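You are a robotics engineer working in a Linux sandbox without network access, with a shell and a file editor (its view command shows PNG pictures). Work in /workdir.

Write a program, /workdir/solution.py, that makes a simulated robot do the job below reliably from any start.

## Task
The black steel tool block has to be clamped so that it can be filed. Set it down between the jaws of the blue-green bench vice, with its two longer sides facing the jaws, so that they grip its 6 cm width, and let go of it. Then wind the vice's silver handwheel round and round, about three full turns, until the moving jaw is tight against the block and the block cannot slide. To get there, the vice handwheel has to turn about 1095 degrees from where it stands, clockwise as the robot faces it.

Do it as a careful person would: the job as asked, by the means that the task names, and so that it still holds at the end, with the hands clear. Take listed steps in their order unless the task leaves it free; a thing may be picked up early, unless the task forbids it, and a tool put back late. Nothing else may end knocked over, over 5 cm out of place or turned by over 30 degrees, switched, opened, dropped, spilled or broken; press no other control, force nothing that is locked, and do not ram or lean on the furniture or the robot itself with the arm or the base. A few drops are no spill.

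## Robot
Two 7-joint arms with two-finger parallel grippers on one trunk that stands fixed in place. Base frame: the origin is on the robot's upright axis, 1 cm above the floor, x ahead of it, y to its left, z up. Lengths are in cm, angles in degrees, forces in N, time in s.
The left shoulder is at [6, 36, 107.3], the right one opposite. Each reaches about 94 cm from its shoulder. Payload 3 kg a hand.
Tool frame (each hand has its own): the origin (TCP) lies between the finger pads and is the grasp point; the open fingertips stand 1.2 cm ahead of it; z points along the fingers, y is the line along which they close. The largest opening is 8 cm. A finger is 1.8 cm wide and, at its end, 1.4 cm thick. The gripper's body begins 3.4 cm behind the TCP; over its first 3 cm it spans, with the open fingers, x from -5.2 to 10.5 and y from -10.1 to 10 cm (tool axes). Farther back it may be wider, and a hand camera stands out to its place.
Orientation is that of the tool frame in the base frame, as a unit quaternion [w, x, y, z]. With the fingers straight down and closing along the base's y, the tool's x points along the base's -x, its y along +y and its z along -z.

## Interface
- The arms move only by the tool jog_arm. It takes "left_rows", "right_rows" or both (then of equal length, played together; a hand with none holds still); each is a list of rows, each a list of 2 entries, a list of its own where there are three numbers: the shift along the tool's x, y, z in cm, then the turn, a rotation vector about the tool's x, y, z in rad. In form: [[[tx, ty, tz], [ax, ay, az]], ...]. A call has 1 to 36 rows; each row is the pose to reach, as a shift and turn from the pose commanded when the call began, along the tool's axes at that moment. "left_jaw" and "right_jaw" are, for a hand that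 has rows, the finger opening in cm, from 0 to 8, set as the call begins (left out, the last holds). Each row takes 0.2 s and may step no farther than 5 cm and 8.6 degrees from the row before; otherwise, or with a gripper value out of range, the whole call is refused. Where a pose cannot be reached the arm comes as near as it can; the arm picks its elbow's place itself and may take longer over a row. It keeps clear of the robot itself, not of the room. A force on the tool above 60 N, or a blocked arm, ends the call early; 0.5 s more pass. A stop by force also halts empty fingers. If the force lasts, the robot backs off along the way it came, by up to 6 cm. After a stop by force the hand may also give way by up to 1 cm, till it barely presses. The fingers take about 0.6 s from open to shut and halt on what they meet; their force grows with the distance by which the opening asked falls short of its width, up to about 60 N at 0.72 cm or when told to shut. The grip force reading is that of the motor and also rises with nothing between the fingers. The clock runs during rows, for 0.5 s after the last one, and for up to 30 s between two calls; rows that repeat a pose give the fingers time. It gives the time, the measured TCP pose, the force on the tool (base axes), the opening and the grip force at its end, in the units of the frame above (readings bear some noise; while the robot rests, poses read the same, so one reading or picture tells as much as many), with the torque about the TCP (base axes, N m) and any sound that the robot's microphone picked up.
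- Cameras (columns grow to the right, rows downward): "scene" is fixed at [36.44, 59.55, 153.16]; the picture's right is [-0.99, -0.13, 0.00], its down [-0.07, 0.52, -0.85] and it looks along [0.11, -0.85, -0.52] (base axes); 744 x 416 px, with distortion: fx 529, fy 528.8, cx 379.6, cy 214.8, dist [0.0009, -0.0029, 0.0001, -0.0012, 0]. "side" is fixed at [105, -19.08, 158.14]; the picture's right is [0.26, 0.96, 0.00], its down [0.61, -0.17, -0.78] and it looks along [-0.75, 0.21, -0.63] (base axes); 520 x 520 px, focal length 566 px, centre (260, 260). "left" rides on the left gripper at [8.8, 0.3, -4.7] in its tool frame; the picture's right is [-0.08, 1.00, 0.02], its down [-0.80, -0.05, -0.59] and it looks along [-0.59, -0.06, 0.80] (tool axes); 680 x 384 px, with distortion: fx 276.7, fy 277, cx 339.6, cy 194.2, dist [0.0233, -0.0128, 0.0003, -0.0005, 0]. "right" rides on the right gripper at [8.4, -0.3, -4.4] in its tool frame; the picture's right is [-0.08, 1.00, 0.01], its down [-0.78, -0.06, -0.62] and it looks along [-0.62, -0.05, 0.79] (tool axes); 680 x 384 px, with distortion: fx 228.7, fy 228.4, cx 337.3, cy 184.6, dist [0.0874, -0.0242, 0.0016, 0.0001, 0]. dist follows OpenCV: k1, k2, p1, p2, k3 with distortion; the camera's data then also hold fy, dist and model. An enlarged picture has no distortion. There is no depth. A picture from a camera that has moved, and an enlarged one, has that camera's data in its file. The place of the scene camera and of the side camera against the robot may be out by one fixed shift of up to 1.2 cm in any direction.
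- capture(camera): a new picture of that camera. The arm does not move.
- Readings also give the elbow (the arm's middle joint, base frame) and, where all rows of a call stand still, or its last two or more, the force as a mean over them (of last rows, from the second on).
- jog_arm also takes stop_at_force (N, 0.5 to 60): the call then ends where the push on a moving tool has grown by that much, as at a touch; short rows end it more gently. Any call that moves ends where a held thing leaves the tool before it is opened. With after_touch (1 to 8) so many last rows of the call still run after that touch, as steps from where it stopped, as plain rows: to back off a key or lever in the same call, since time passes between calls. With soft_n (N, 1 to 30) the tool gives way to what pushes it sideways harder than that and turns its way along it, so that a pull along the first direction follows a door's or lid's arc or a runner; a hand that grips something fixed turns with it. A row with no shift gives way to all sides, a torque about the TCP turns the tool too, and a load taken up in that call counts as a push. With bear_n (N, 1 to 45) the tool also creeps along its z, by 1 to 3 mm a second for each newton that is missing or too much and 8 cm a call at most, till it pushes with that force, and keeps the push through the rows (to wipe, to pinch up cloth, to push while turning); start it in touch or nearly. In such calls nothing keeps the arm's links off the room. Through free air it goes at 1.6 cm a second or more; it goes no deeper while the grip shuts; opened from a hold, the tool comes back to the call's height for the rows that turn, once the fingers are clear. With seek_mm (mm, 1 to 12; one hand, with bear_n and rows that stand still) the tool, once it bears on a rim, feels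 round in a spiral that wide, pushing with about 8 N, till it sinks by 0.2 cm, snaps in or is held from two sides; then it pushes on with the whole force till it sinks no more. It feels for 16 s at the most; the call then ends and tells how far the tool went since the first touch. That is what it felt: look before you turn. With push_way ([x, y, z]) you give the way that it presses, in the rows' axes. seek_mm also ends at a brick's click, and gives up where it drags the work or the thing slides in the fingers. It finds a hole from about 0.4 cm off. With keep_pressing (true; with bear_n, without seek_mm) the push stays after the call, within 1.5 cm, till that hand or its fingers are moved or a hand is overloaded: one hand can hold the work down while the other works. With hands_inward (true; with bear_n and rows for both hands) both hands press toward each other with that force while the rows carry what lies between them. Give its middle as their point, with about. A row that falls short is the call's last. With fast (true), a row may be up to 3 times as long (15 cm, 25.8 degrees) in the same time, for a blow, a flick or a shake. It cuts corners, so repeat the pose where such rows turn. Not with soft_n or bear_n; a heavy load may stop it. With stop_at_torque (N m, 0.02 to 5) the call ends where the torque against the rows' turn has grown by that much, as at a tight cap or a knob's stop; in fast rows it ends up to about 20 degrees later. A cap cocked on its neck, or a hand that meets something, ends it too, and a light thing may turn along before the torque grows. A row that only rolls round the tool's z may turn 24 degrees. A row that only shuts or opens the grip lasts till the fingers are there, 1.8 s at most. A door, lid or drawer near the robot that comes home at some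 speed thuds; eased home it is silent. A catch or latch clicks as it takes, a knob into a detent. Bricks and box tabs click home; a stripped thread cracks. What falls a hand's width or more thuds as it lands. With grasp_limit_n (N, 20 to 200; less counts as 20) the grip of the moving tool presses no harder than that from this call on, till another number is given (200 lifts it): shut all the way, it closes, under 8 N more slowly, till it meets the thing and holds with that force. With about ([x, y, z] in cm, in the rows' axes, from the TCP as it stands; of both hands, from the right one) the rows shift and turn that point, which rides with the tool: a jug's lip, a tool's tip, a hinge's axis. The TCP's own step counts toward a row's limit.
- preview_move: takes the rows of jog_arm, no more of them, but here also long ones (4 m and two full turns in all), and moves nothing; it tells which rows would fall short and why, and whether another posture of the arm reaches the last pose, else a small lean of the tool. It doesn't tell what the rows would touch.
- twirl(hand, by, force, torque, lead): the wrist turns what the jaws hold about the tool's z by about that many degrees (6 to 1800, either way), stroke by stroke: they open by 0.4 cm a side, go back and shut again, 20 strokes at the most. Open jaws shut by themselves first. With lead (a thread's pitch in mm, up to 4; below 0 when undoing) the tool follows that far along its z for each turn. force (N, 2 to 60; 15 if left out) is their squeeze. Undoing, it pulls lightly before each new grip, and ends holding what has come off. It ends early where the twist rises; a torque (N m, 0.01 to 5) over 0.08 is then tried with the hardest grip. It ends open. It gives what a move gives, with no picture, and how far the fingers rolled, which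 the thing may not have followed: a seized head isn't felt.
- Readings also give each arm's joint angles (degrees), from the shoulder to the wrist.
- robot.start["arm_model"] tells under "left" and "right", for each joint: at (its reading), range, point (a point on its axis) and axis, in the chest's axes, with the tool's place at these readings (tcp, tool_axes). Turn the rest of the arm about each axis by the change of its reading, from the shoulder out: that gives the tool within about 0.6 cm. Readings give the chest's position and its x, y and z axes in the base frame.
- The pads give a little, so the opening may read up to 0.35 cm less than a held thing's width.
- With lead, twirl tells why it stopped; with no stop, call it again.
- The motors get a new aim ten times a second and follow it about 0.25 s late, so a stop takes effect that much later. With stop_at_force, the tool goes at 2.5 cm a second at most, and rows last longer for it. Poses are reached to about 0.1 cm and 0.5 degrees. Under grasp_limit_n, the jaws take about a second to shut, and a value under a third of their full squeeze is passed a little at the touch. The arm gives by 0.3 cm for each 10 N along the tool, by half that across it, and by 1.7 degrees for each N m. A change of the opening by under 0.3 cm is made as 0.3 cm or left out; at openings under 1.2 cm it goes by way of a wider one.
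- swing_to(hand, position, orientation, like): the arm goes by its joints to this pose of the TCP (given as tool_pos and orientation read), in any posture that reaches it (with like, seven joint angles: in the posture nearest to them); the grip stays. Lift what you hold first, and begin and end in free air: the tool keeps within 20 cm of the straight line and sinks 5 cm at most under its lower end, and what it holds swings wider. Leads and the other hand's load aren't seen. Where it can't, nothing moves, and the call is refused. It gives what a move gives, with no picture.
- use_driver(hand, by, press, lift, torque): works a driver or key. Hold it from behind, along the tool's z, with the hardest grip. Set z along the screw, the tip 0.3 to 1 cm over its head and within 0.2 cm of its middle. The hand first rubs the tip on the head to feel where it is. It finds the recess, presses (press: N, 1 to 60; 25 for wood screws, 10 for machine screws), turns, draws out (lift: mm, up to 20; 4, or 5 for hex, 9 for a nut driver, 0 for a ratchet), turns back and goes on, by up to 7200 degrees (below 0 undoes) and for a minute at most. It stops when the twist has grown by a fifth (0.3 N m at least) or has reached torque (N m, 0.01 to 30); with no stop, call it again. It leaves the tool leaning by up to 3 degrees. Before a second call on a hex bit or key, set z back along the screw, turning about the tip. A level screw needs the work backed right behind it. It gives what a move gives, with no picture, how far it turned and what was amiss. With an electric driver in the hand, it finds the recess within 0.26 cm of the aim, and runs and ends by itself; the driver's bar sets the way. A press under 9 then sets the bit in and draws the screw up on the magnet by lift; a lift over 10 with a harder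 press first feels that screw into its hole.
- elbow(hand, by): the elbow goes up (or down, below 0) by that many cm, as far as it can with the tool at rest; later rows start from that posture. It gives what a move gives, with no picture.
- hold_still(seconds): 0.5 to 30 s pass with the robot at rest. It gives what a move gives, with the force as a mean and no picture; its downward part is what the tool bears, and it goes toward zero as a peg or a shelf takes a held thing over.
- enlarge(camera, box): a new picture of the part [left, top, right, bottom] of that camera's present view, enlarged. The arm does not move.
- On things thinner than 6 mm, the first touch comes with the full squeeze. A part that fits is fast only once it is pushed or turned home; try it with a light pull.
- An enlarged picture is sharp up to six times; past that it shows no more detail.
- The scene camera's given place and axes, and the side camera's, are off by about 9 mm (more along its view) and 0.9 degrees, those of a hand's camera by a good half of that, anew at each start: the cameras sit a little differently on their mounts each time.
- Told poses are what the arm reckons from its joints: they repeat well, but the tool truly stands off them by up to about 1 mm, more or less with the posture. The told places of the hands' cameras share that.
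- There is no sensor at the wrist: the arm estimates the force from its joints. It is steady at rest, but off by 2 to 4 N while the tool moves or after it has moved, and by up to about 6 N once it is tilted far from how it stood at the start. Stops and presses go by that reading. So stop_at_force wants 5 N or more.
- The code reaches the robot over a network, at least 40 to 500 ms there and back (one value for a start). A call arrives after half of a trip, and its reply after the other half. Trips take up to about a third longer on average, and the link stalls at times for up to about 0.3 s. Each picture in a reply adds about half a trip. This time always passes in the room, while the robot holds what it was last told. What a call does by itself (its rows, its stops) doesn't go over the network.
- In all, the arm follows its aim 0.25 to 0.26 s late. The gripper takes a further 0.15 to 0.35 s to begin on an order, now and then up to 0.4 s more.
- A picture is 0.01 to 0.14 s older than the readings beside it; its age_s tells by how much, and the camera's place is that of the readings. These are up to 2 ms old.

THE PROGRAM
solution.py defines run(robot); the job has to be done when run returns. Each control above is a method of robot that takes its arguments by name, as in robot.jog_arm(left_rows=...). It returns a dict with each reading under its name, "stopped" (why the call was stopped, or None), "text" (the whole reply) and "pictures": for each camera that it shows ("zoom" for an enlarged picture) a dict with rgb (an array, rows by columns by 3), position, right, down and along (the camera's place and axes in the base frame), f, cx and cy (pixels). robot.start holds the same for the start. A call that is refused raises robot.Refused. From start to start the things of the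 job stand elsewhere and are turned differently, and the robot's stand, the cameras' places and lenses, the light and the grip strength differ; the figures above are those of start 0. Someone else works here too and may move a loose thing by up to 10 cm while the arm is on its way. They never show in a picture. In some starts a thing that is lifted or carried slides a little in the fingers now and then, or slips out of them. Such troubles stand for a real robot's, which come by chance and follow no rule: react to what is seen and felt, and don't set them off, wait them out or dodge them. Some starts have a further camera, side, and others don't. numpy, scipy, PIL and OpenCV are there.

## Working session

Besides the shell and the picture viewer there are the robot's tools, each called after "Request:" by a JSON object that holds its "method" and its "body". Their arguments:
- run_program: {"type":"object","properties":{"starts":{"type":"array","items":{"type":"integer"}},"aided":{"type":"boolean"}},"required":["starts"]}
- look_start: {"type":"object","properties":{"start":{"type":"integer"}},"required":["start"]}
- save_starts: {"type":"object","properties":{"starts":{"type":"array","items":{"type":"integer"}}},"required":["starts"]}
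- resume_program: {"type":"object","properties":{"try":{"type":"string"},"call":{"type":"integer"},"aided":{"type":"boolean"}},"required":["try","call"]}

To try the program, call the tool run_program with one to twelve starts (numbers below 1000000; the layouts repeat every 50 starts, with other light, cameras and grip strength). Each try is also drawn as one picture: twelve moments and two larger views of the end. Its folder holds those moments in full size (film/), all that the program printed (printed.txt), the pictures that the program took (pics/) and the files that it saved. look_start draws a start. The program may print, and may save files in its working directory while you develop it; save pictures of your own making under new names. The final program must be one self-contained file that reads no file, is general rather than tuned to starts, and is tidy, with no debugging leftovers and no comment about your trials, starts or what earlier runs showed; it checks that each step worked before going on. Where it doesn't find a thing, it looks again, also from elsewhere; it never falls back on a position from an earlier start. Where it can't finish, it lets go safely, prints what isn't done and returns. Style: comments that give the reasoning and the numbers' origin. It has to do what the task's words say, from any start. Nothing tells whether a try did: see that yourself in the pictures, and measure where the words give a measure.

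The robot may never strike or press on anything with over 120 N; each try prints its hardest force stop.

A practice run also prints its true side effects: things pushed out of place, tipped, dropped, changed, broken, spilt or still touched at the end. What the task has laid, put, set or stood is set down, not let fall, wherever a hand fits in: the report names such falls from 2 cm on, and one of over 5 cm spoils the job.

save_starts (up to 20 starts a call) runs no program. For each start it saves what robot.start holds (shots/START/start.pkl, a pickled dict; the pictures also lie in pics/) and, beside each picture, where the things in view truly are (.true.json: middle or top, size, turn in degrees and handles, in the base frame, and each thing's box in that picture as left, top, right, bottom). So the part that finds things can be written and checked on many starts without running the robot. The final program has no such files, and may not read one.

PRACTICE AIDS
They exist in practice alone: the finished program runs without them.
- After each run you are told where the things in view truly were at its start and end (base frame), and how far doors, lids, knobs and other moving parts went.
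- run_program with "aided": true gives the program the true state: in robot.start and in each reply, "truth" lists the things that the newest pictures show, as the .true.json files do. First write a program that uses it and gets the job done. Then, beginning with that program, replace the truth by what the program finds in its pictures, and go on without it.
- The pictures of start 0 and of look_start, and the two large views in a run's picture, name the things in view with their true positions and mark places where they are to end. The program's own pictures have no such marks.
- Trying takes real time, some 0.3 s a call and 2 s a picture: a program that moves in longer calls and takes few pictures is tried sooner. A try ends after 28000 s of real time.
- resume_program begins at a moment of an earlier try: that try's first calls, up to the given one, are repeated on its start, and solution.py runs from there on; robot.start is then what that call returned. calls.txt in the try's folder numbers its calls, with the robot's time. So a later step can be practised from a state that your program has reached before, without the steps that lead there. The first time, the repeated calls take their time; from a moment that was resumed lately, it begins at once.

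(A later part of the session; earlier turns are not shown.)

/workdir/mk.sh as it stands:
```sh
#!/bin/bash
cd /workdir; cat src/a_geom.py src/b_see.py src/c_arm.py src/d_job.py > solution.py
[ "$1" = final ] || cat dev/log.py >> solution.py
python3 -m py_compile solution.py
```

Request:
{"method": "run_program", "body": {"starts": [40,41,42,43,44,45,46,47,48,49]}}

```text
start 40: the program ran to its end; ended at 281 s after 166 calls; force stops 0; side effects: none; picture: runs/048_start40/film.png
truly, at the start (base frame, cm): tool block middle [67.0, 6.2, 84.6], turned 123.0 degrees; vice jaws top [66.2, -15.6, 87.1], turned -95.0 degrees; vice handwheel middle [51.7, -14.2, 89.1], turned to 0.0 degrees (shut 0.0, open 360.0); blast cabinet door middle [52.5, -60.9, 103.3], turned to 0.0 degrees (shut 0.0, open 110.0); vice jaw middle [60.7, -15.1, 88.7], slid to 0.0 (shut -1.4, open 2.4); oilstone middle [62.1, 18.2, 82.8], turned -123.0 degrees
truly, at the end (base frame, cm): tool block middle [67.1, -15.6, 90.0], turned 85.0 degrees; vice jaws top [66.2, -15.6, 87.1], turned -95.0 degrees; vice handwheel middle [51.6, -14.4, 89.1], turned to 1101.2 degrees (shut 0.0, open 360.0); vice jaw middle [62.4, -15.3, 88.7], slid to 1.76 (shut -1.4, open 2.4); blast cabinet door middle [52.5, -60.9, 103.3], turned to 0.0 degrees (shut 0.0, open 110.0); wire brush middle [76.6, 12.3, 83.7], turned -97.0 degrees; rusty hub middle [87.3, -5.8, 84.3], turned 176.0 degrees; oilstone middle [62.1, 18.2, 82.8], turned -123.0 degrees; rusty hub middle [89.3, 3.6, 84.3], turned 51.0 degrees; to blast tray middle [89.5, 3.5, 82.9], turned -100.0 degrees; finishing bench right drawer middle [75.1, 1.9, 69.7], slid to 0.0 (shut 0.0, open 35.7)
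truly, parts that move: vice handwheel turns from 0 (shut) to 360 (open) degrees: 0 at the start, 0 to 1101.5 on the way, 1101.2 at the end; blast cabinet door turns from 0 (shut) to 110 (open) degrees: 0 at the start, 0 to 0 on the way, 0 at the end; vice jaw slides from -14 (shut) to 24 (open) mm: 0 at the start, 0 to 17.6 on the way, 17.6 at the end; finishing bench right drawer slides from 0 (shut) to 357 (open) mm: 0 at the start, 0 to 0 on the way, 0 at the end; wire wheel brush turns from 0 (shut) to 360 (open) degrees: 0 at the start, 0 to 0 on the way, 0 at the end; wire wheel motor switch turns from 0 (shut) to 90 (open) degrees: -0 at the start, -0 to -0 on the way, -0 at the end
Looking again, since the block is not where it was.
The block is clamped; the handwheel has turned 1101 degrees.

start 41: the program ran to its end; ended at 279 s after 156 calls; force stops 0; side effects: none; picture: runs/048_start41/film.png
truly, at the start (base frame, cm): tool block middle [69.3, 3.3, 82.8], turned -118.0 degrees; vice jaws top [73.2, -8.2, 85.2], turned -88.0 degrees; vice handwheel middle [59.1, -8.6, 87.2], turned to -0.0 degrees (shut 0.0, open 360.0); blast cabinet door middle [65.4, -53.4, 101.0], turned to 0.0 degrees (shut 0.0, open 110.0); oilstone middle [68.4, 23.2, 81.1], turned -59.0 degrees; vice jaw middle [67.8, -8.3, 86.8], slid to -0.0 (shut -1.4, open 2.3)
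truly, at the end (base frame, cm): tool block middle [74.1, -8.1, 88.0], turned -88.0 degrees; vice jaws top [73.2, -8.2, 85.2], turned -88.0 degrees; vice handwheel middle [59.1, -8.7, 87.2], turned to 1102.7 degrees (shut 0.0, open 360.0); vice jaw middle [69.5, -8.3, 86.8], slid to 1.71 (shut -1.4, open 2.3); blast cabinet door middle [65.4, -53.4, 101.0], turned to 0.0 degrees (shut 0.0, open 110.0); wire brush middle [81.5, 17.8, 81.9], turned -98.0 degrees; oilstone middle [68.4, 23.2, 81.1], turned -59.0 degrees; rusty hub middle [95.6, 3.9, 82.5], turned -166.0 degrees
truly, parts that move: vice handwheel turns from 0 (shut) to 360 (open) degrees: -0 at the start, -0 to 1103.4 on the way, 1102.7 at the end; blast cabinet door turns from 0 (shut) to 110 (open) degrees: 0 at the start, 0 to 0 on the way, 0 at the end; vice jaw slides from -14 (shut) to 23 (open) mm: -0 at the start, -0 to 17.1 on the way, 17.1 at the end; wire wheel brush turns from 0 (shut) to 360 (open) degrees: 0 at the start, 0 to 0 on the way, 0 at the end
The block is clamped; the handwheel has turned 1102 degrees.

start 42: the program ran to its end; ended at 295 s after 163 calls; force stops 0; side effects: none; picture: runs/048_start42/film.png
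truly, at the start (base frame, cm): tool block middle [61.2, 8.7, 82.4], turned -128.0 degrees; vice jaws top [69.1, -8.5, 84.8], turned -87.0 degrees; vice handwheel middle [55.0, -9.2, 86.7], turned to 0.0 degrees (shut 0.0, open 360.0); wire wheel brush middle [83.7, 38.7, 94.4], turned to 0.0 degrees (shut 0.0, open 360.0); oilstone middle [63.3, 21.8, 80.6], turned -40.0 degrees; blast cabinet door middle [62.4, -53.7, 100.5], turned to 0.0 degrees (shut 0.0, open 110.0); burred hub middle [63.5, 43.3, 82.1], turned 123.0 degrees; vice jaw middle [63.8, -8.8, 86.4], slid to 0.0 (shut -1.4, open 2.3); wire brush middle [75.5, 15.5, 81.5], turned -65.0 degrees
truly, at the end (base frame, cm): tool block middle [70.0, -8.4, 87.6], turned -87.0 degrees; vice jaws top [69.1, -8.5, 84.8], turned -87.0 degrees; vice handwheel middle [55.1, -9.4, 86.7], turned to 1102.9 degrees (shut 0.0, open 360.0); vice jaw middle [65.5, -8.7, 86.4], slid to 1.7 (shut -1.4, open 2.3); wire brush middle [75.5, 15.5, 81.5], turned -65.0 degrees; oilstone middle [63.3, 21.8, 80.6], turned -40.0 degrees; rusty hub middle [91.8, 2.8, 82.1], turned -158.0 degrees; rusty hub middle [89.4, 11.8, 82.1], turned 78.0 degrees; finishing bench right drawer middle [75.2, 9.4, 68.0], slid to 0.0 (shut 0.0, open 34.5); to blast tray middle [89.6, 11.9, 80.8], turned -74.0 degrees; blast cabinet door middle [62.4, -53.7, 100.5], turned to 0.0 degrees (shut 0.0, open 110.0)
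truly, parts that move: vice handwheel turns from 0 (shut) to 360 (open) degrees: 0 at the start, 0 to 1103.2 on the way, 1102.9 at the end; wire wheel brush turns from 0 (shut) to 360 (open) degrees: 0 at the start, 0 to 0 on the way, 0 at the end; blast cabinet door turns from 0 (shut) to 110 (open) degrees: 0 at the start, 0 to 0 on the way, 0 at the end; vice jaw slides from -14 (shut) to 23 (open) mm: 0 at the start, 0 to 17 on the way, 17 at the end; finishing bench right drawer slides from 0 (shut) to 345 (open) mm: 0 at the start, 0 to 0 on the way, 0 at the end; wire wheel motor switch turns from 0 (shut) to 90 (open) degrees: -0 at the start, -0 to -0 on the way, -0 at the end
Looking again, since the block is not where it was.
The block is clamped; the handwheel has turned 1103 degrees.

start 43: the program ran to its end; ended at 276 s after 155 calls; force stops 0; side effects: none; picture: runs/048_start43/film.png
truly, at the start (base frame, cm): tool block middle [58.6, -0.7, 83.9], turned 163.0 degrees; vice jaws top [63.2, -22.8, 86.4], turned -96.0 degrees; vice handwheel middle [48.6, -21.2, 88.4], turned to -0.0 degrees (shut 0.0, open 360.0); wire wheel brush middle [85.8, 23.2, 96.4], turned to 0.0 degrees (shut 0.0, open 360.0); oilstone middle [61.2, 17.6, 82.1], turned -125.0 degrees; blast cabinet door middle [48.8, -68.0, 102.7], turned to 0.0 degrees (shut 0.0, open 110.0); wire brush middle [71.8, -2.0, 83.0], turned -136.0 degrees; vice jaw middle [57.6, -22.2, 88.1], slid to -0.0 (shut -1.4, open 2.4); burred hub middle [62.5, 34.1, 83.6], turned 99.0 degrees
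truly, at the end (base frame, cm): tool block middle [64.1, -22.8, 89.3], turned 84.0 degrees; vice jaws top [63.2, -22.8, 86.4], turned -96.0 degrees; vice handwheel middle [48.6, -21.3, 88.4], turned to 1101.9 degrees (shut 0.0, open 360.0); vice jaw middle [59.4, -22.3, 88.1], slid to 1.77 (shut -1.4, open 2.4); wire brush middle [71.8, -2.0, 83.0], turned -136.0 degrees; blast cabinet door middle [48.8, -68.0, 102.7], turned to 0.0 degrees (shut 0.0, open 110.0); rusty hub middle [84.2, -15.8, 83.6], turned 169.0 degrees; oilstone middle [61.2, 17.6, 82.1], turned -125.0 degrees; rusty hub middle [87.3, -6.6, 83.6], turned 45.0 degrees; finishing bench right drawer middle [72.3, -5.3, 69.0], slid to 0.0 (shut 0.0, open 35.8); to blast tray middle [87.5, -6.7, 82.2], turned -107.0 degrees
truly, parts that move: vice handwheel turns from 0 (shut) to 360 (open) degrees: -0 at the start, -0 to 1102 on the way, 1101.9 at the end; wire wheel brush turns from 0 (shut) to 360 (open) degrees: 0 at the start, 0 to 0 on the way, 0 at the end; blast cabinet door turns from 0 (shut) to 110 (open) degrees: 0 at the start, 0 to 0 on the way, 0 at the end; vice jaw slides from -14 (shut) to 24 (open) mm: -0 at the start, -0 to 17.7 on the way, 17.7 at the end; finishing bench right drawer slides from 0 (shut) to 358 (open) mm: 0 at the start, 0 to 0 on the way, 0 at the end; wire wheel motor switch turns from 0 (shut) to 90 (open) degrees: 0 at the start, 0 to 0 on the way, 0 at the end
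The block is clamped; the handwheel has turned 1102 degrees.

start 44: the program ran to its end; ended at 279 s after 181 calls; force stops 0; side effects: none; picture: runs/048_start44/film.png
truly, at the start (base frame, cm): tool block middle [61.2, 8.4, 82.6], turned 35.0 degrees; vice jaws top [66.1, -8.0, 85.0], turned -89.0 degrees; vice handwheel middle [52.0, -8.2, 87.0], turned to 0.0 degrees (shut 0.0, open 360.0); blast cabinet door middle [57.6, -53.0, 100.8], turned to 0.0 degrees (shut 0.0, open 110.0); vice jaw middle [60.7, -8.0, 86.6], slid to 0.0 (shut -1.4, open 2.3); wire wheel brush middle [82.6, 38.8, 94.7], turned to 0.0 degrees (shut 0.0, open 360.0); oilstone middle [57.6, 31.3, 80.8], turned -79.0 degrees; wire brush middle [74.8, 14.2, 81.7], turned -119.0 degrees
truly, at the end (base frame, cm): tool block middle [67.0, -8.1, 87.8], turned 91.0 degrees; vice jaws top [66.1, -8.0, 85.0], turned -89.0 degrees; vice handwheel middle [52.0, -8.3, 86.9], turned to 1103.6 degrees (shut 0.0, open 360.0); vice jaw middle [62.4, -8.0, 86.6], slid to 1.71 (shut -1.4, open 2.3); wire brush middle [74.8, 14.2, 81.7], turned -119.0 degrees; rusty hub middle [86.5, 3.9, 82.3], turned 175.0 degrees; blast cabinet door middle [57.6, -53.0, 100.8], turned to 0.0 degrees (shut 0.0, open 110.0); rusty hub middle [88.5, 13.0, 82.3], turned 51.0 degrees; finishing bench right drawer middle [72.9, 9.8, 68.1], slid to 0.0 (shut 0.0, open 34.6)
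truly, parts that move: vice handwheel turns from 0 (shut) to 360 (open) degrees: 0 at the start, 0 to 1104.7 on the way, 1103.6 at the end; blast cabinet door turns from 0 (shut) to 110 (open) degrees: 0 at the start, 0 to 0 on the way, 0 at the end; vice jaw slides from -14 (shut) to 23 (open) mm: 0 at the start, 0 to 17.1 on the way, 17.1 at the end; wire wheel brush turns from 0 (shut) to 360 (open) degrees: 0 at the start, 0 to 0 on the way, 0 at the end; finishing bench right drawer slides from 0 (shut) to 346 (open) mm: 0 at the start, 0 to 0 on the way, 0 at the end; wire wheel motor switch turns from 0 (shut) to 90 (open) degrees: 0 at the start, 0 to 0 on the way, 0 at the end
Looking again, since the block is not where it was.
Looking again, since the left arm did not get through (stopped in row 4 (left hand): the held thing left the tool; the commanded pose is now the measured one).
The block is clamped; the handwheel has turned 1103 degrees.

start 45: the program ran to its end; ended at 342 s after 154 calls; force stops 0; side effects: none; picture: runs/048_start45/film.png
truly, at the start (base frame, cm): tool block middle [68.1, 7.2, 93.3], turned 59.0 degrees; vice jaws top [67.6, -8.3, 96.1], turned -87.0 degrees; vice handwheel middle [51.3, -9.0, 98.3], turned to -0.0 degrees (shut 0.0, open 360.0); vice jaw middle [61.4, -8.6, 97.9], slid to -0.0 (shut -1.6, open 2.7); oilstone middle [55.9, 22.9, 91.3], turned -87.0 degrees
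truly, at the end (base frame, cm): tool block middle [68.6, -8.3, 99.3], turned 93.0 degrees; vice jaws top [67.6, -8.3, 96.1], turned -87.0 degrees; vice handwheel middle [51.3, -9.2, 98.3], turned to 1099.6 degrees (shut 0.0, open 360.0); vice jaw middle [63.3, -8.5, 97.9], slid to 1.96 (shut -1.6, open 2.7); blast cabinet door middle [59.5, -60.4, 114.2], turned to 0.0 degrees (shut 0.0, open 110.0); oilstone middle [55.9, 22.9, 91.3], turned -87.0 degrees; wire brush middle [76.2, 23.0, 92.3], turned -81.0 degrees; rusty hub middle [90.4, 2.0, 92.9], turned -175.0 degrees
truly, parts that move: vice handwheel turns from 0 (shut) to 360 (open) degrees: -0 at the start, -0 to 1100.4 on the way, 1099.6 at the end; vice jaw slides from -16 (shut) to 27 (open) mm: -0 at the start, -0 to 19.6 on the way, 19.6 at the end; wire wheel brush turns from 0 (shut) to 360 (open) degrees: 0 at the start, 0 to 0 on the way, 0 at the end; blast cabinet door turns from 0 (shut) to 110 (open) degrees: 0 at the start, 0 to 0 on the way, 0 at the end
The block is clamped; the handwheel has turned 1100 degrees.

start 46: the program ran to its end; ended at 261 s after 155 calls; force stops 0; side effects: none; picture: runs/048_start46/film.png
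truly, at the start (base frame, cm): tool block middle [60.2, 6.5, 84.9], turned 5.0 degrees; vice jaws top [63.9, -19.1, 87.4], turned -93.0 degrees; vice handwheel middle [49.3, -18.4, 89.4], turned to -0.0 degrees (shut 0.0, open 360.0); blast cabinet door middle [52.4, -64.8, 103.5], turned to 0.0 degrees (shut 0.0, open 110.0); vice jaw middle [58.3, -18.8, 89.0], slid to -0.0 (shut -1.4, open 2.4)
truly, at the end (base frame, cm): tool block middle [64.7, -19.0, 90.2], turned -93.0 degrees; vice jaws top [63.9, -19.1, 87.4], turned -93.0 degrees; vice handwheel middle [49.3, -18.5, 89.3], turned to 1102.6 degrees (shut 0.0, open 360.0); vice jaw middle [60.1, -18.9, 89.0], slid to 1.76 (shut -1.4, open 2.4); blast cabinet door middle [52.4, -64.8, 103.5], turned to 0.0 degrees (shut 0.0, open 110.0); wire brush middle [75.5, 9.8, 83.9], turned -132.0 degrees; rusty hub middle [89.0, -10.6, 84.6], turned -177.0 degrees; oilstone middle [60.3, 19.6, 83.1], turned -119.0 degrees
truly, parts that move: vice handwheel turns from 0 (shut) to 360 (open) degrees: -0 at the start, -0.8 to 1103.2 on the way, 1102.6 at the end; blast cabinet door turns from 0 (shut) to 110 (open) degrees: 0 at the start, 0 to 0 on the way, 0 at the end; vice jaw slides from -14 (shut) to 24 (open) mm: -0 at the start, -0 to 17.6 on the way, 17.6 at the end; wire wheel brush turns from 0 (shut) to 360 (open) degrees: 0 at the start, 0 to 0 on the way, 0 at the end; wire wheel motor switch turns from 0 (shut) to 90 (open) degrees: 0 at the start, 0 to 0 on the way, 0 at the end
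The block is clamped; the handwheel has turned 1103 degrees.

start 47: the program ran to its end; ended at 279 s after 173 calls; force stops 0; side effects: none; picture: runs/048_start47/film.png
truly, at the start (base frame, cm): tool block middle [55.7, 8.6, 84.9], turned 49.0 degrees; vice jaws top [65.7, -4.4, 87.5], turned -86.0 degrees; vice handwheel middle [51.0, -5.5, 89.5], turned to 0.0 degrees (shut 0.0, open 360.0); oilstone middle [55.2, 25.9, 83.1], turned -115.0 degrees; wire wheel brush middle [79.7, 45.1, 97.5], turned to 0.0 degrees (shut 0.0, open 360.0); wire brush middle [77.0, 26.6, 84.0], turned -96.0 degrees; vice jaw middle [60.1, -4.8, 89.1], slid to 0.0 (shut -1.4, open 2.4); blast cabinet door middle [59.7, -51.7, 103.8], turned to 0.0 degrees (shut 0.0, open 110.0); burred hub middle [56.0, 50.0, 84.6], turned 106.0 degrees
truly, at the end (base frame, cm): tool block middle [66.5, -4.3, 90.4], turned 94.0 degrees; vice jaws top [65.7, -4.4, 87.5], turned -86.0 degrees; vice handwheel middle [51.0, -5.7, 89.4], turned to 1101.8 degrees (shut 0.0, open 360.0); vice jaw middle [61.8, -4.7, 89.1], slid to 1.77 (shut -1.4, open 2.4); oilstone middle [55.2, 25.9, 83.1], turned -115.0 degrees; blast cabinet door middle [59.7, -51.7, 103.8], turned to 0.0 degrees (shut 0.0, open 110.0); wire brush middle [77.0, 26.6, 84.0], turned -96.0 degrees; rusty hub middle [88.6, 7.8, 84.6], turned -175.0 degrees
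truly, parts that move: vice handwheel turns from 0 (shut) to 360 (open) degrees: 0 at the start, -1.2 to 1102.4 on the way, 1101.8 at the end; wire wheel brush turns from 0 (shut) to 360 (open) degrees: 0 at the start, 0 to 0 on the way, 0 at the end; vice jaw slides from -14 (shut) to 24 (open) mm: 0 at the start, 0 to 17.8 on the way, 17.7 at the end; blast cabinet door turns from 0 (shut) to 110 (open) degrees: 0 at the start, 0 to 0 on the way, 0 at the end; finishing bench right drawer slides from 0 (shut) to 359 (open) mm: 0 at the start, 0 to 0 on the way, 0 at the end
Looking again, since the left arm did not get through (stopped in row 6 (left hand): the held thing left the tool; the commanded pose is now the measured one).
The block is clamped; the handwheel has turned 1102 degrees.

start 48: the program ran to its end; ended at 274 s after 155 calls; force stops 0; side effects: none; picture: runs/048_start48/film.png
truly, at the start (base frame, cm): tool block middle [62.7, 2.1, 91.3], turned -89.0 degrees; vice jaws top [72.3, -11.2, 94.0], turned -87.0 degrees; vice handwheel middle [56.7, -12.0, 96.1], turned to 0.0 degrees (shut 0.0, open 360.0); oilstone middle [66.9, 14.7, 89.3], turned -141.0 degrees; blast cabinet door middle [64.9, -61.5, 111.4], turned to 0.0 degrees (shut 0.0, open 110.0); wire brush middle [79.5, 17.8, 90.3], turned -126.0 degrees; vice jaw middle [66.4, -11.5, 95.7], slid to 0.0 (shut -1.5, open 2.6); wire wheel brush middle [88.4, 41.3, 104.7], turned to 0.0 degrees (shut 0.0, open 360.0); burred hub middle [65.6, 46.2, 90.9], turned 133.0 degrees
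truly, at the end (base frame, cm): tool block middle [73.3, -11.1, 97.1], turned -87.0 degrees; vice jaws top [72.3, -11.2, 94.0], turned -87.0 degrees; vice handwheel middle [56.7, -12.2, 96.1], turned to 1100.7 degrees (shut 0.0, open 360.0); vice jaw middle [68.3, -11.4, 95.7], slid to 1.89 (shut -1.5, open 2.6); oilstone middle [66.9, 14.7, 89.3], turned -141.0 degrees; wire brush middle [79.5, 17.8, 90.3], turned -126.0 degrees
truly, parts that move: vice handwheel turns from 0 (shut) to 360 (open) degrees: 0 at the start, 0 to 1101 on the way, 1100.7 at the end; blast cabinet door turns from 0 (shut) to 110 (open) degrees: 0 at the start, 0 to 0 on the way, 0 at the end; vice jaw slides from -15 (shut) to 26 (open) mm: 0 at the start, 0 to 18.9 on the way, 18.9 at the end; wire wheel brush turns from 0 (shut) to 360 (open) degrees: 0 at the start, 0 to 0 on the way, 0 at the end
The block is clamped; the handwheel has turned 1101 degrees.

start 49: the program ran to its end; ended at 384 s after 241 calls; force stops 0; side effects: none; picture: runs/048_start49/film.png
truly, at the start (base frame, cm): tool block middle [69.2, 11.8, 85.4], turned 47.0 degrees; vice jaws top [71.4, -1.9, 87.9], turned -84.0 degrees; vice handwheel middle [56.8, -3.4, 89.9], turned to -0.0 degrees (shut 0.0, open 360.0); vice jaw middle [65.9, -2.5, 89.6], slid to -0.0 (shut -1.4, open 2.4); wire wheel brush middle [84.2, 47.8, 97.9], turned to 0.0 degrees (shut 0.0, open 360.0); blast cabinet door middle [66.6, -49.2, 104.2], turned to 0.0 degrees (shut 0.0, open 110.0); oilstone middle [62.8, 29.6, 83.6], turned -45.0 degrees
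truly, at the end (base frame, cm): tool block middle [72.3, -1.8, 90.8], turned 96.0 degrees; vice jaws top [71.4, -1.9, 87.9], turned -84.0 degrees; vice handwheel middle [56.8, -3.5, 89.9], turned to 1103.3 degrees (shut 0.0, open 360.0); vice jaw middle [67.6, -2.3, 89.6], slid to 1.77 (shut -1.4, open 2.4); wire brush middle [79.9, 19.4, 84.5], turned -83.0 degrees; oilstone middle [62.8, 29.6, 83.6], turned -45.0 degrees; rusty hub middle [95.7, 7.4, 85.1], turned -157.0 degrees; blast cabinet door middle [66.6, -49.2, 104.2], turned to 0.0 degrees (shut 0.0, open 110.0); rusty hub middle [93.2, 16.7, 85.1], turned 78.0 degrees; to blast tray middle [93.4, 16.7, 83.7], turned -73.0 degrees
truly, parts that move: vice handwheel turns from 0 (shut) to 360 (open) degrees: -0 at the start, -0 to 1103.4 on the way, 1103.3 at the end; vice jaw slides from -14 (shut) to 24 (open) mm: -0 at the start, -0 to 17.7 on the way, 17.7 at the end; wire wheel brush turns from 0 (shut) to 360 (open) degrees: 0 at the start, 0 to 0 on the way, 0 at the end; blast cabinet door turns from 0 (shut) to 110 (open) degrees: 0 at the start, 0 to 0 on the way, 0 at the end; finishing bench right drawer slides from 0 (shut) to 359 (open) mm: 0 at the start, 0 to 0 on the way, 0 at the end; wire wheel motor switch turns from 0 (shut) to 90 (open) degrees: 0 at the start, 0 to 0 on the way, 0 at the end
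Looking again, since the left arm did not get through (stopped in row 4 (left hand): the held thing left the tool; the commanded pose is now the measured one).
Looking again, since the block is not where it was.
Looking again, since the peg is not between the fingers.
The block is clamped; the handwheel has turned 1104 degrees.
```

```bash
cd /workdir && ls runs/048_start49 runs/048_start49/film && wc -l runs/048_start49/calls.txt && sed -n 1,4p runs/048_start49/calls.txt | cut -c1-300 && grep -v preview runs/048_start49/calls.txt | sed -n 60,200p | cut -c1-90 | paste - - | column -t -s $'\t' | cut -c1-190
python3 - <<'EOF'
from PIL import Image
ims=[Image.open(f'/workdir/runs/048_start{s}/film.png') for s in range(40,50)]
W,H=ims[0].size
sheet=Image.new('RGB',(480*4,290*3))
for i,im in enumerate(ims):
    W,H=im.size
    sheet.paste(im.crop((W//2,H-385,W,H)).resize((480,289)),(480*(i%4),290*(i//4)))
sheet.save('/tmp/ends048.png')
EOF
```

```text
runs/048_start49:
calls.txt
film
film.png
pics
printed.txt
solution.py

runs/048_start49/film:
00_0s.png
01_26s.png
02_51s.png
03_68s.png
04_86s.png
05_126s.png
06_159s.png
07_189s.png
08_230s.png
09_272s.png
10_336s.png
11_384s.png
241 runs/048_start49/calls.txt
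1 13.3 s preview_move
2 14.9 s jog_arm
3 15.0 s preview_move
4 18.4 s jog_armbash: column: command not found
```

View /workdir/runs/048_start49/film.png

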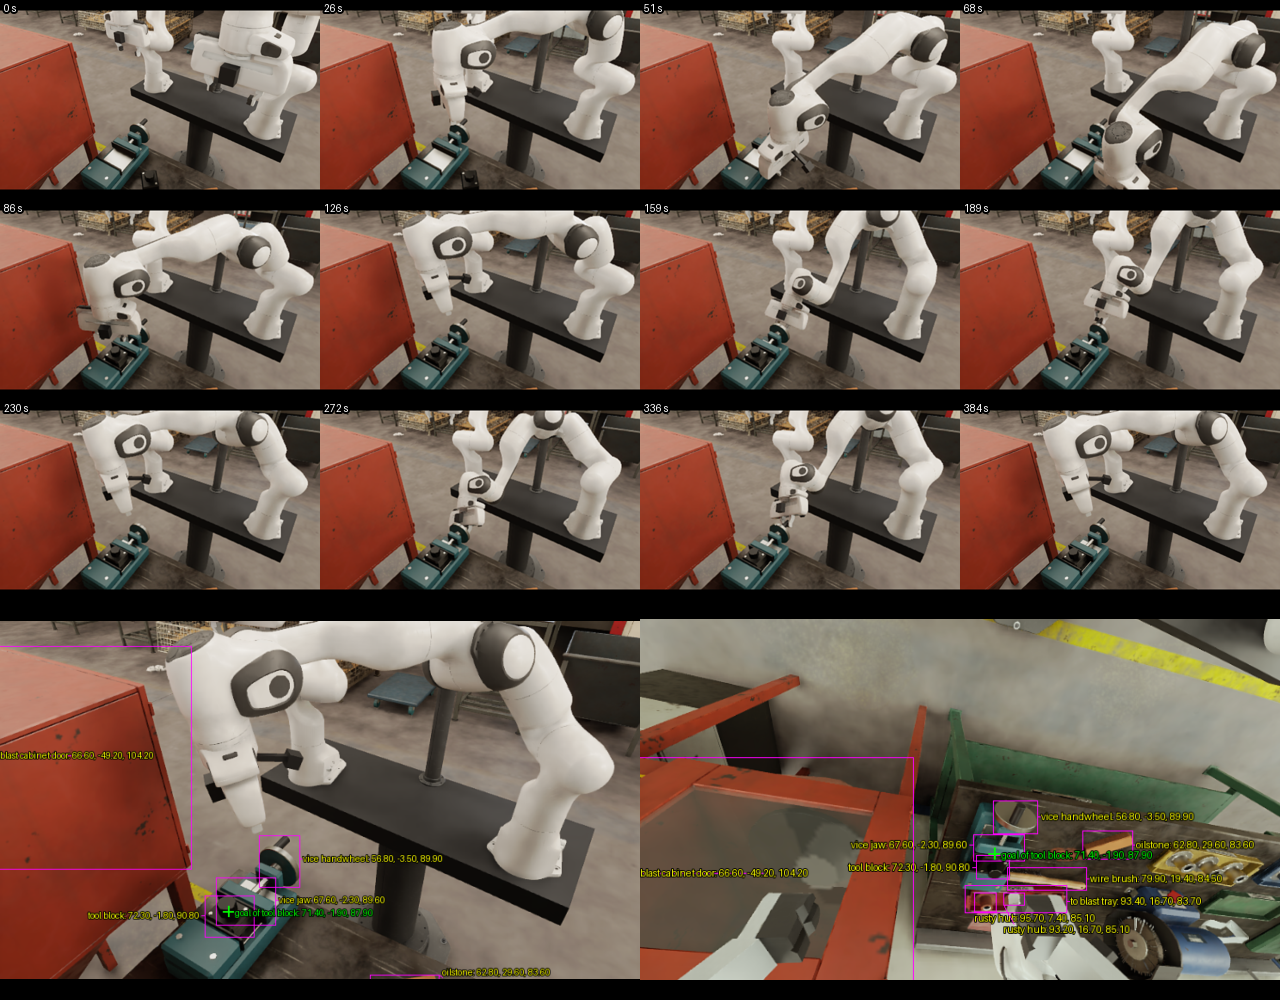

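View /tmp/ends048.png

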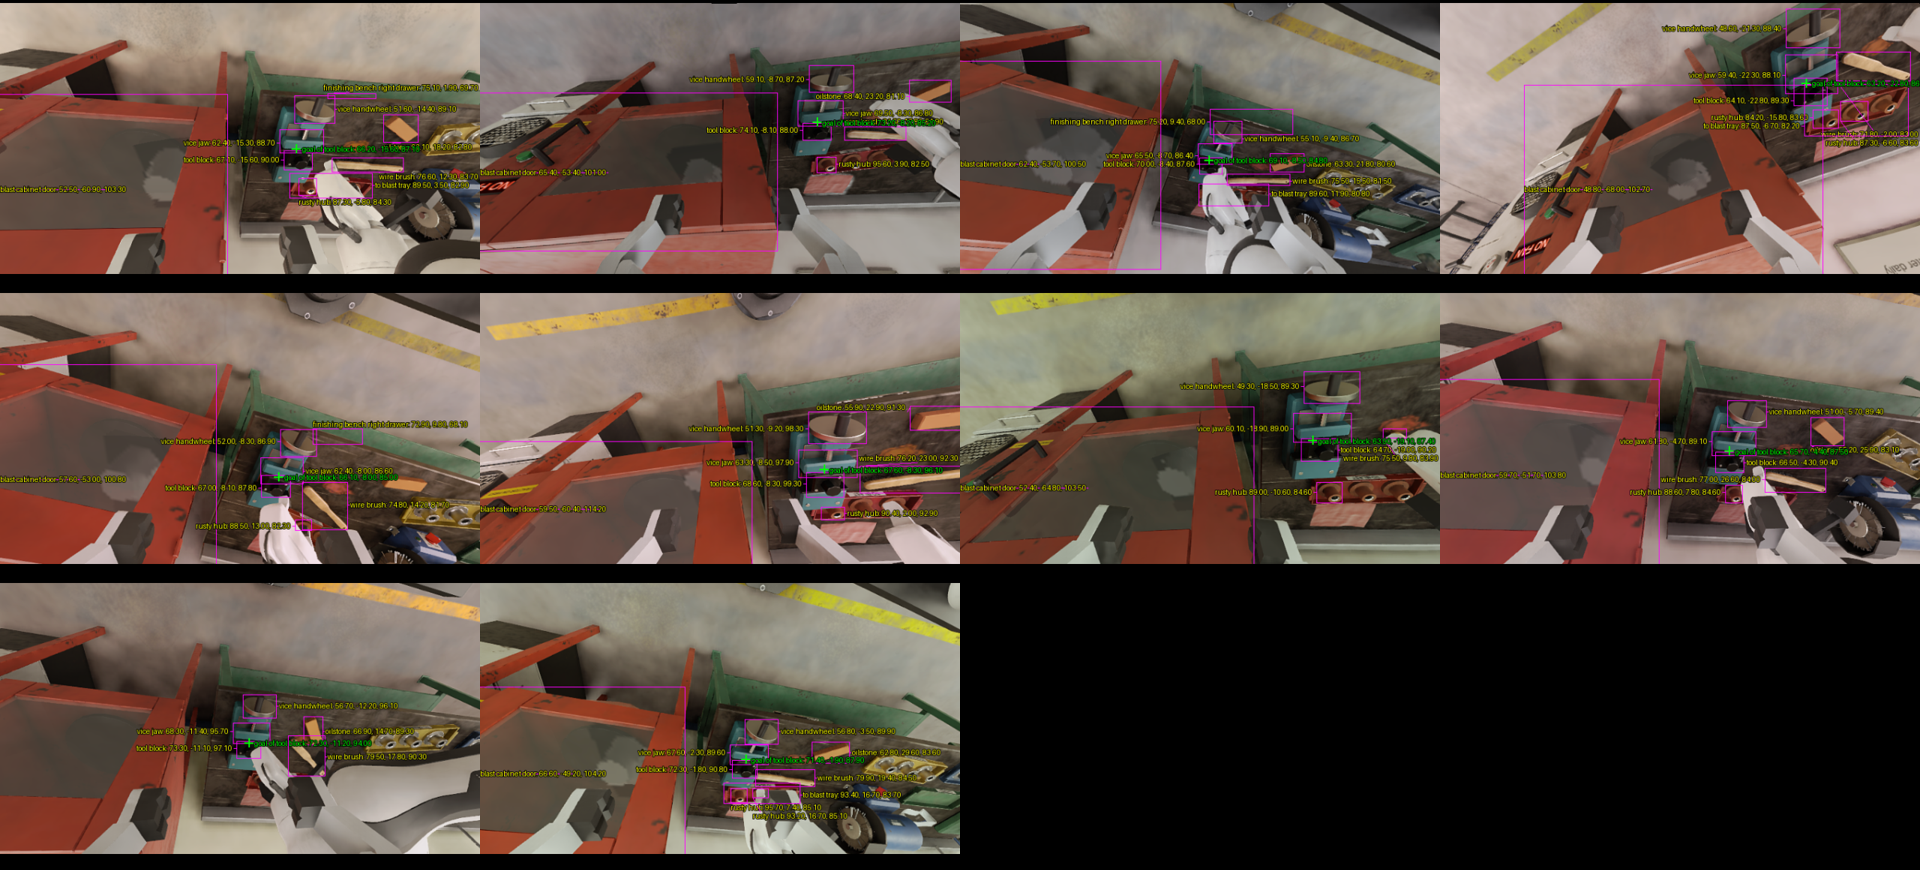

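```bash
cd /workdir && awk '{printf "%s:%s:%s ", $1,$2,substr($4,1,3)}' runs/048_start49/calls.txt | fold -w 200; ./mk.sh
```

```text
1:13.3:pre 2:14.9:jog 3:15.0:pre 4:18.4:jog 5:18.5:cap 6:19.2:pre 7:22.6:jog 8:22.7:cap 9:23.4:pre 10:25.8:jog 11:25.9:cap 12:27.0:pre 13:29.0:jog 14:29.1:cap 15:32.3:jog 16:32.4:cap 17:34.8:jog 18:34
.9:cap 19:36.9:jog 20:38.9:jog 21:39.0:pre 22:40.4:jog 23:41.8:jog 24:42.8:jog 25:42.9:cap 26:43.1:cap 27:43.3:cap 28:43.5:cap 29:45.4:pre 30:47.6:jog 31:47.7:cap 32:50.8:jog 33:50.9:cap 34:52.3:jog 3
5:54.0:jog 36:54.1:cap 37:54.3:cap 38:54.5:cap 39:54.7:cap 40:55.7:pre 41:58.5:jog 42:58.6:cap 43:60.4:pre 44:61.8:jog 45:61.9:cap 46:65.1:jog 47:65.2:cap 48:67.5:jog 49:67.6:cap 50:69.7:jog 51:71.7:j
og 52:71.8:pre 53:73.8:jog 54:73.9:pre 55:75.5:jog 56:75.6:cap 57:76.5:jog 58:78.7:jog 59:81.1:jog 60:82.4:jog 61:83.8:jog 62:85.0:pre 63:86.4:jog 64:86.6:pre 65:90.2:jog 66:90.3:cap 67:91.8:pre 68:95
.2:jog 69:95.3:cap 70:96.9:pre 71:99.5:jog 72:99.6:cap 73:126.3:pre 74:129.6:jog 75:129.7:pre 76:132.3:jog 77:133.6:jog 78:134.4:jog 79:136.2:jog 80:138.0:jog 81:139.3:jog 82:140.1:jog 83:141.7:jog 84
:144.8:jog 85:146.1:jog 86:146.8:jog 87:148.6:jog 88:150.9:jog 89:152.5:jog 90:153.3:jog 91:154.9:jog 92:155.7:jog 93:156.5:jog 94:157.3:jog 95:158.1:jog 96:158.9:jog 97:159.8:jog 98:160.5:jog 99:161.
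4:jog 100:162.2:jog 101:163.5:jog 102:164.3:jog 103:166.1:jog 104:168.7:jog 105:170.0:jog 106:170.8:jog 107:172.6:jog 108:175.8:jog 109:177.2:jog 110:178.0:jog 111:179.8:jog 112:182.0:jog 113:183.3:jo
g 114:184.1:jog 115:186.0:jog 116:188.6:jog 117:189.9:jog 118:190.7:jog 119:192.5:jog 120:195.3:jog 121:196.6:jog 122:197.5:jog 123:199.4:jog 124:201.4:jog 125:202.2:jog 126:203.0:jog 127:203.8:jog 12
8:205.6:jog 129:208.2:jog 130:208.4:pre 131:212.6:jog 132:212.7:cap 133:213.9:pre 134:217.3:jog 135:217.4:cap 136:218.7:pre 137:221.3:jog 138:221.4:cap 139:230.1:pre 140:231.1:jog 141:231.2:pre 142:23
3.4:jog 143:233.5:cap 144:234.9:pre 145:238.3:jog 146:238.4:cap 147:240.1:pre 148:242.7:jog 149:242.8:cap 150:258.6:pre 151:261.6:jog 152:261.8:pre 153:266.6:jog 154:267.9:jog 155:268.7:jog 156:270.5:
jog 157:272.3:jog 158:273.6:jog 159:274.4:jog 160:276.2:jog 161:278.8:jog 162:280.2:jog 163:280.9:jog 164:282.6:jog 165:285.6:jog 166:286.9:jog 167:287.7:jog 168:289.6:jog 169:292.1:jog 170:293.4:jog 
171:294.2:jog 172:295.9:jog 173:298.7:jog 174:300.1:jog 175:300.9:jog 176:302.4:jog 177:305.4:jog 178:306.6:jog 179:307.5:jog 180:309.3:jog 181:311.5:jog 182:312.8:jog 183:313.6:jog 184:316.2:jog 185:
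318.8:jog 186:320.9:jog 187:321.7:jog 188:323.3:jog 189:326.1:jog 190:327.4:jog 191:328.2:jog 192:329.9:jog 193:331.5:jog 194:332.8:jog 195:333.6:jog 196:335.4:jog 197:336.2:jog 198:337.1:jog 199:337.
9:jog 200:338.7:jog 201:339.5:jog 202:340.3:jog 203:341.1:jog 204:341.9:jog 205:342.7:jog 206:343.6:jog 207:344.4:jog 208:345.2:jog 209:346.5:jog 210:347.3:jog 211:348.7:jog 212:349.5:jog 213:350.3:jo
g 214:351.1:jog 215:351.9:jog 216:352.9:jog 217:353.7:jog 218:354.5:jog 219:355.3:jog 220:356.1:jog 221:356.9:jog 222:357.8:jog 223:358.6:jog 224:359.4:jog 225:360.2:jog 226:361.5:jog 227:363.7:jog 22
8:364.5:jog 229:365.3:jog 230:366.1:jog 231:367.7:jog 232:369.5:jog 233:369.7:pre 234:373.7:jog 235:373.8:cap 236:375.5:pre 237:378.9:jog 238:379.0:cap 239:380.8:pre 240:383.4:jog 241:383.5:cap 
```

Request:
{"method": "run_program", "body": {"starts": [49], "aided": true}}

```text
start 49: the program ran to its end; ended at 278 s after 170 calls; force stops 0; side effects: none; picture: runs/049_start49/film.png
truly, at the start (base frame, cm): tool block middle [69.2, 11.8, 85.4], turned 47.0 degrees; vice jaws top [71.4, -1.9, 87.9], turned -84.0 degrees; vice handwheel middle [56.8, -3.4, 89.9], turned to -0.0 degrees (shut 0.0, open 360.0); vice jaw middle [65.9, -2.5, 89.6], slid to -0.0 (shut -1.4, open 2.4); wire wheel brush middle [84.2, 47.8, 97.9], turned to 0.0 degrees (shut 0.0, open 360.0); blast cabinet door middle [66.6, -49.2, 104.2], turned to 0.0 degrees (shut 0.0, open 110.0); oilstone middle [62.8, 29.6, 83.6], turned -45.0 degrees
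truly, at the end (base frame, cm): tool block middle [72.3, -1.8, 90.8], turned 96.0 degrees; vice jaws top [71.4, -1.9, 87.9], turned -84.0 degrees; vice handwheel middle [56.8, -3.5, 89.9], turned to 1101.7 degrees (shut 0.0, open 360.0); vice jaw middle [67.6, -2.3, 89.6], slid to 1.77 (shut -1.4, open 2.4); wire brush middle [79.9, 19.4, 84.5], turned -83.0 degrees; oilstone middle [62.8, 29.6, 83.6], turned -45.0 degrees; rusty hub middle [95.7, 7.4, 85.1], turned -157.0 degrees; blast cabinet door middle [66.6, -49.2, 104.2], turned to 0.0 degrees (shut 0.0, open 110.0); rusty hub middle [93.2, 16.7, 85.1], turned 78.0 degrees; to blast tray middle [93.4, 16.7, 83.7], turned -73.0 degrees
truly, parts that move: vice handwheel turns from 0 (shut) to 360 (open) degrees: -0 at the start, -0 to 1103.3 on the way, 1101.7 at the end; vice jaw slides from -14 (shut) to 24 (open) mm: -0 at the start, -0 to 17.7 on the way, 17.7 at the end; wire wheel brush turns from 0 (shut) to 360 (open) degrees: 0 at the start, 0 to 0 on the way, 0 at the end; blast cabinet door turns from 0 (shut) to 110 (open) degrees: 0 at the start, 0 to 0 on the way, 0 at the end; finishing bench right drawer slides from 0 (shut) to 359 (open) mm: 0 at the start, 0 to 0 on the way, 0 at the end
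Looking again, since the block is not between the fingers.
The block is clamped; the handwheel has turned 1102 degrees.
```

```bash
cd /workdir && ./mk.sh final && md5sum solution.py dev/final_047.py runs/048_start49/solution.py
grep -E "approach_wheel |plan_winding|read_wheel" runs/049_start49/log.txt | cut -c1-160
grep -E "^#.*(sweep|grip<grip_peg)|^    (sweep|press_on)" runs/049_start49/log.txt | sed -E 's/ p\[[^]]*\] F\[[^]]*\]//; s/ q\[[^]]*\]//' | cut -c1-170 | head -64
```

```text
f9fc75bfebb69d84bb56d45e82a0413a  solution.py
f9fc75bfebb69d84bb56d45e82a0413a  dev/final_047.py
f9fc75bfebb69d84bb56d45e82a0413a  runs/048_start49/solution.py
    read_wheel_and_jaw [71.803, -2.404, 81.696, 5.875, 0.986, 0.086, -0.051]
    plan_winding [['left', 0, 45], ['left', 30, 45], ['left', 0, 60], ['left', 0, 30]]
    read_wheel_and_jaw [71.429, -1.92, 82.51, 5.775, 0.97, -0.029, -0.039]
#58 t114.0 travel<approach_wheel l n13 p[53.71, -3.72, 98.4] F[0.3, 0.1, -3.4] w4.5/0.0 q[45, 12, -1, 124, -73, 34, 109] |loc[-18.35, -0.01, 9.07] d[0.05, -0.01
    approach_wheel [0, 45]
    read_wheel_and_jaw [71.42, -1.927, 82.508, 5.771, 0.97, 21.542, 1.79]
#63 t120.3 grip<grip_peg l n1 w1.92/19.4 |loc[-18.41, 0.04, 3.45] d[-0.01, 0.04, -0.01] a0.3 Fv[1.0, -1.0, -3.0]
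#64 t122.1 sweep l n6 w1.92/19.4 |loc[-18.39, -1.5, 3.5] d[0.01, 0.47, 0.12] a0.7 Fv[-3.0, 12.0, 3.0]
    sweep [26.97, np.True_]
#67 t126.0 grip<grip_peg l n1 w1.92/19.3 |loc[-18.32, -1.51, 3.79] d[0.08, -0.02, 0.03] a0.2 Fv[1.0, -1.0, -2.0]
#68 t129.1 sweep l n12 w1.89/18.0 |loc[-18.29, -3.46, -0.78] d[0.11, -0.31, 0.48] a0.1 Fv[2.0, -7.0, 7.0]
    sweep [99.97, np.True_]
#71 t133.0 grip<grip_peg l n1 w1.89/19.7 |loc[-18.41, -3.48, 0.23] d[-0.01, -0.23, 0.04] a0.3 Fv[1.0, -6.0, -3.0]
#72 t135.4 sweep l n9 w1.9/21.1 |loc[-18.41, -1.78, -3.0] d[-0.01, -0.48, 0.47] a0.3 Fv[4.0, -10.0, 10.0]
    sweep [146.97, np.True_]
#75 t139.3 grip<grip_peg l n1 w1.9/19.4 |loc[-18.4, -1.77, -2.07] d[0.0, 0.02, 0.02] a0.4 Fv[0.0, -0.0, -3.0]
#76 t142.1 sweep l n11 w1.92/20.0 |loc[-18.46, 1.45, -3.1] d[-0.06, -0.51, 0.07] a0.3 Fv[2.0, -11.0, -3.0]
    sweep [206.97, np.True_]
#79 t146.0 grip<grip_peg l n1 w1.92/19.1 |loc[-18.39, 1.51, -3.27] d[0.01, 0.01, -0.02] a0.3 Fv[-0.0, 0.0, -2.0]
#80 t149.1 sweep l n12 w1.89/18.2 |loc[-18.41, 3.52, 1.45] d[-0.01, 0.36, -0.32] a0.7 Fv[-3.0, 8.0, -11.0]
    sweep [281.97, np.True_]
#83 t153.1 grip<grip_peg l n1 w1.89/19.6 |loc[-18.37, 3.55, 0.38] d[0.03, 0.32, -0.07] a0.3 Fv[0.0, 5.0, -1.0]
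#84 t155.3 sweep l n8 w1.9/19.9 |loc[-18.37, 1.93, 3.49] d[0.02, 0.63, -0.47] a1.0 Fv[-3.0, 13.0, -12.0]
    sweep [325.97, np.True_]
#87 t159.2 grip<grip_peg l n1 w1.9/19.5 |loc[-18.39, 1.91, 2.52] d[0.01, 0.07, -0.02] a0.2 Fv[-1.0, -0.0, -3.0]
#88 t162.0 sweep l n11 w1.92/20.3 |loc[-18.34, -1.29, 3.63] d[0.06, 0.67, -0.04] a1.2 Fv[-4.0, 14.0, -0.0]
    sweep [383.97, np.True_]
#91 t165.7 grip<grip_peg l n1 w1.92/20.4 |loc[-18.36, -1.32, 3.82] d[0.04, 0.01, 0.03] a0.2 Fv[-0.0, 0.0, -3.0]
#92 t168.8 sweep l n12 w1.9/18.9 |loc[-18.32, -3.49, -0.82] d[0.08, -0.33, 0.44] a0.4 Fv[2.0, -9.0, 6.0]
    sweep [460.97, np.True_]
#95 t172.6 grip<grip_peg l n1 w1.9/19.4 |loc[-18.41, -3.49, 0.12] d[-0.0, -0.25, -0.0] a0.4 Fv[2.0, -5.0, -3.0]
#96 t174.9 sweep l n9 w1.9/20.1 |loc[-18.39, -1.85, -3.17] d[0.01, -0.55, 0.31] a0.5 Fv[4.0, -14.0, 2.0]
    sweep [507.97, np.True_]
#99 t178.8 grip<grip_peg l n1 w1.9/18.1 |loc[-18.34, -1.85, -2.15] d[0.06, -0.1, -0.02] a0.3 Fv[3.0, -3.0, -2.0]
#100 t181.4 sweep l n10 w1.92/19.0 |loc[-18.4, 1.55, -3.26] d[-0.0, -0.42, -0.1] a0.6 Fv[5.0, -12.0, -3.0]
    sweep [567.97, np.True_]
#103 t185.4 grip<grip_peg l n1 w1.92/19.5 |loc[-18.39, 1.56, -3.25] d[0.01, 0.02, -0.01] a0.2 Fv[2.0, -2.0, -3.0]
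#104 t188.4 sweep l n12 w1.89/18.1 |loc[-18.4, 3.52, 1.46] d[-0.0, 0.36, -0.31] a0.8 Fv[-5.0, 7.0, -12.0]
    sweep [641.97, np.True_]
#107 t192.1 grip<grip_peg l n1 w1.89/19.4 |loc[-18.39, 3.54, 0.33] d[0.01, 0.31, -0.12] a0.2 Fv[-1.0, 6.0, -1.0]
#108 t194.3 sweep l n8 w1.89/19.9 |loc[-18.37, 1.92, 3.46] d[0.03, 0.61, -0.5] a1.3 Fv[-2.0, 9.0, -14.0]
    sweep [684.97, np.True_]
#111 t198.1 grip<grip_peg l n1 w1.9/19.3 |loc[-18.34, 1.95, 2.44] d[0.06, 0.06, -0.06] a0.2 Fv[-1.0, -1.0, -2.0]
#112 t200.9 sweep l n11 w1.92/20.6 |loc[-18.31, -1.3, 3.56] d[0.09, 0.66, -0.12] a1.3 Fv[-6.0, 15.0, -2.0]
    sweep [743.97, np.True_]
#115 t204.6 grip<grip_peg l n1 w1.92/18.9 |loc[-18.38, -1.31, 3.78] d[0.02, 0.03, -0.01] a0.3 Fv[2.0, -1.0, -4.0]
#116 t207.7 sweep l n12 w1.9/18.4 |loc[-18.35, -3.48, -0.89] d[0.05, -0.32, 0.37] a0.1 Fv[1.0, -6.0, 8.0]
    sweep [821.97, np.True_]
#119 t211.6 grip<grip_peg l n1 w1.9/19.6 |loc[-18.35, -3.48, 0.09] d[0.05, -0.25, 0.03] a0.5 Fv[5.0, -6.0, -2.0]
#120 t213.8 sweep l n8 w1.9/19.7 |loc[-18.36, -1.88, -3.16] d[0.04, -0.58, 0.31] a0.4 Fv[8.0, -14.0, 3.0]
    sweep [867.97, np.True_]
#123 t217.6 grip<grip_peg l n1 w1.9/17.6 |loc[-18.37, -1.85, -2.17] d[0.03, -0.1, -0.04] a0.4 Fv[3.0, -5.0, -3.0]
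#124 t220.2 sweep l n10 w1.92/18.9 |loc[-18.41, 1.44, -3.27] d[-0.01, -0.53, -0.11] a0.3 Fv[6.0, -13.0, -3.0]
    sweep [925.97, np.True_]
#127 t224.1 grip<grip_peg l n1 w1.92/19.8 |loc[-18.39, 1.46, -3.25] d[0.01, 0.01, 0.01] a0.2 Fv[-2.0, 0.0, -1.0]
#128 t227.1 sweep l n12 w1.89/18.2 |loc[-18.39, 3.52, 1.46] d[0.01, 0.36, -0.31] a0.7 Fv[-3.0, 6.0, -12.0]
    sweep [1001.97, np.True_]
#131 t231.0 grip<grip_peg l n1 w1.89/19.3 |loc[-18.34, 3.52, 0.39] d[0.06, 0.29, -0.06] a0.1 Fv[-2.0, 5.0, -1.0]
#132 t233.3 sweep l n8 w1.9/19.9 |loc[-18.34, 1.92, 3.48] d[0.05, 0.61, -0.48] a1.2 Fv[-4.0, 11.0, -12.0]
    sweep [1045.97, np.True_]
#135 t237.0 grip<grip_peg l n1 w1.9/19.8 |loc[-18.35, 1.92, 2.56] d[0.04, 0.07, 0.02] a0.2 Fv[1.0, -0.0, -3.0]
#136 t238.6 sweep l n5 w1.89/19.2 |loc[-18.31, 0.73, 3.3] d[0.09, 0.39, -0.32] a0.6 Fv[-1.0, 7.0, -9.0]
    sweep [1065.97, np.True_]
#139 t242.3 grip<grip_peg l n1 w1.89/29.7 |loc[-18.3, 0.79, 3.26] d[0.09, -0.0, 0.03] a0.3 Fv[0.0, 1.0, -2.0]
    press_on [1103.97, np.False_]
```

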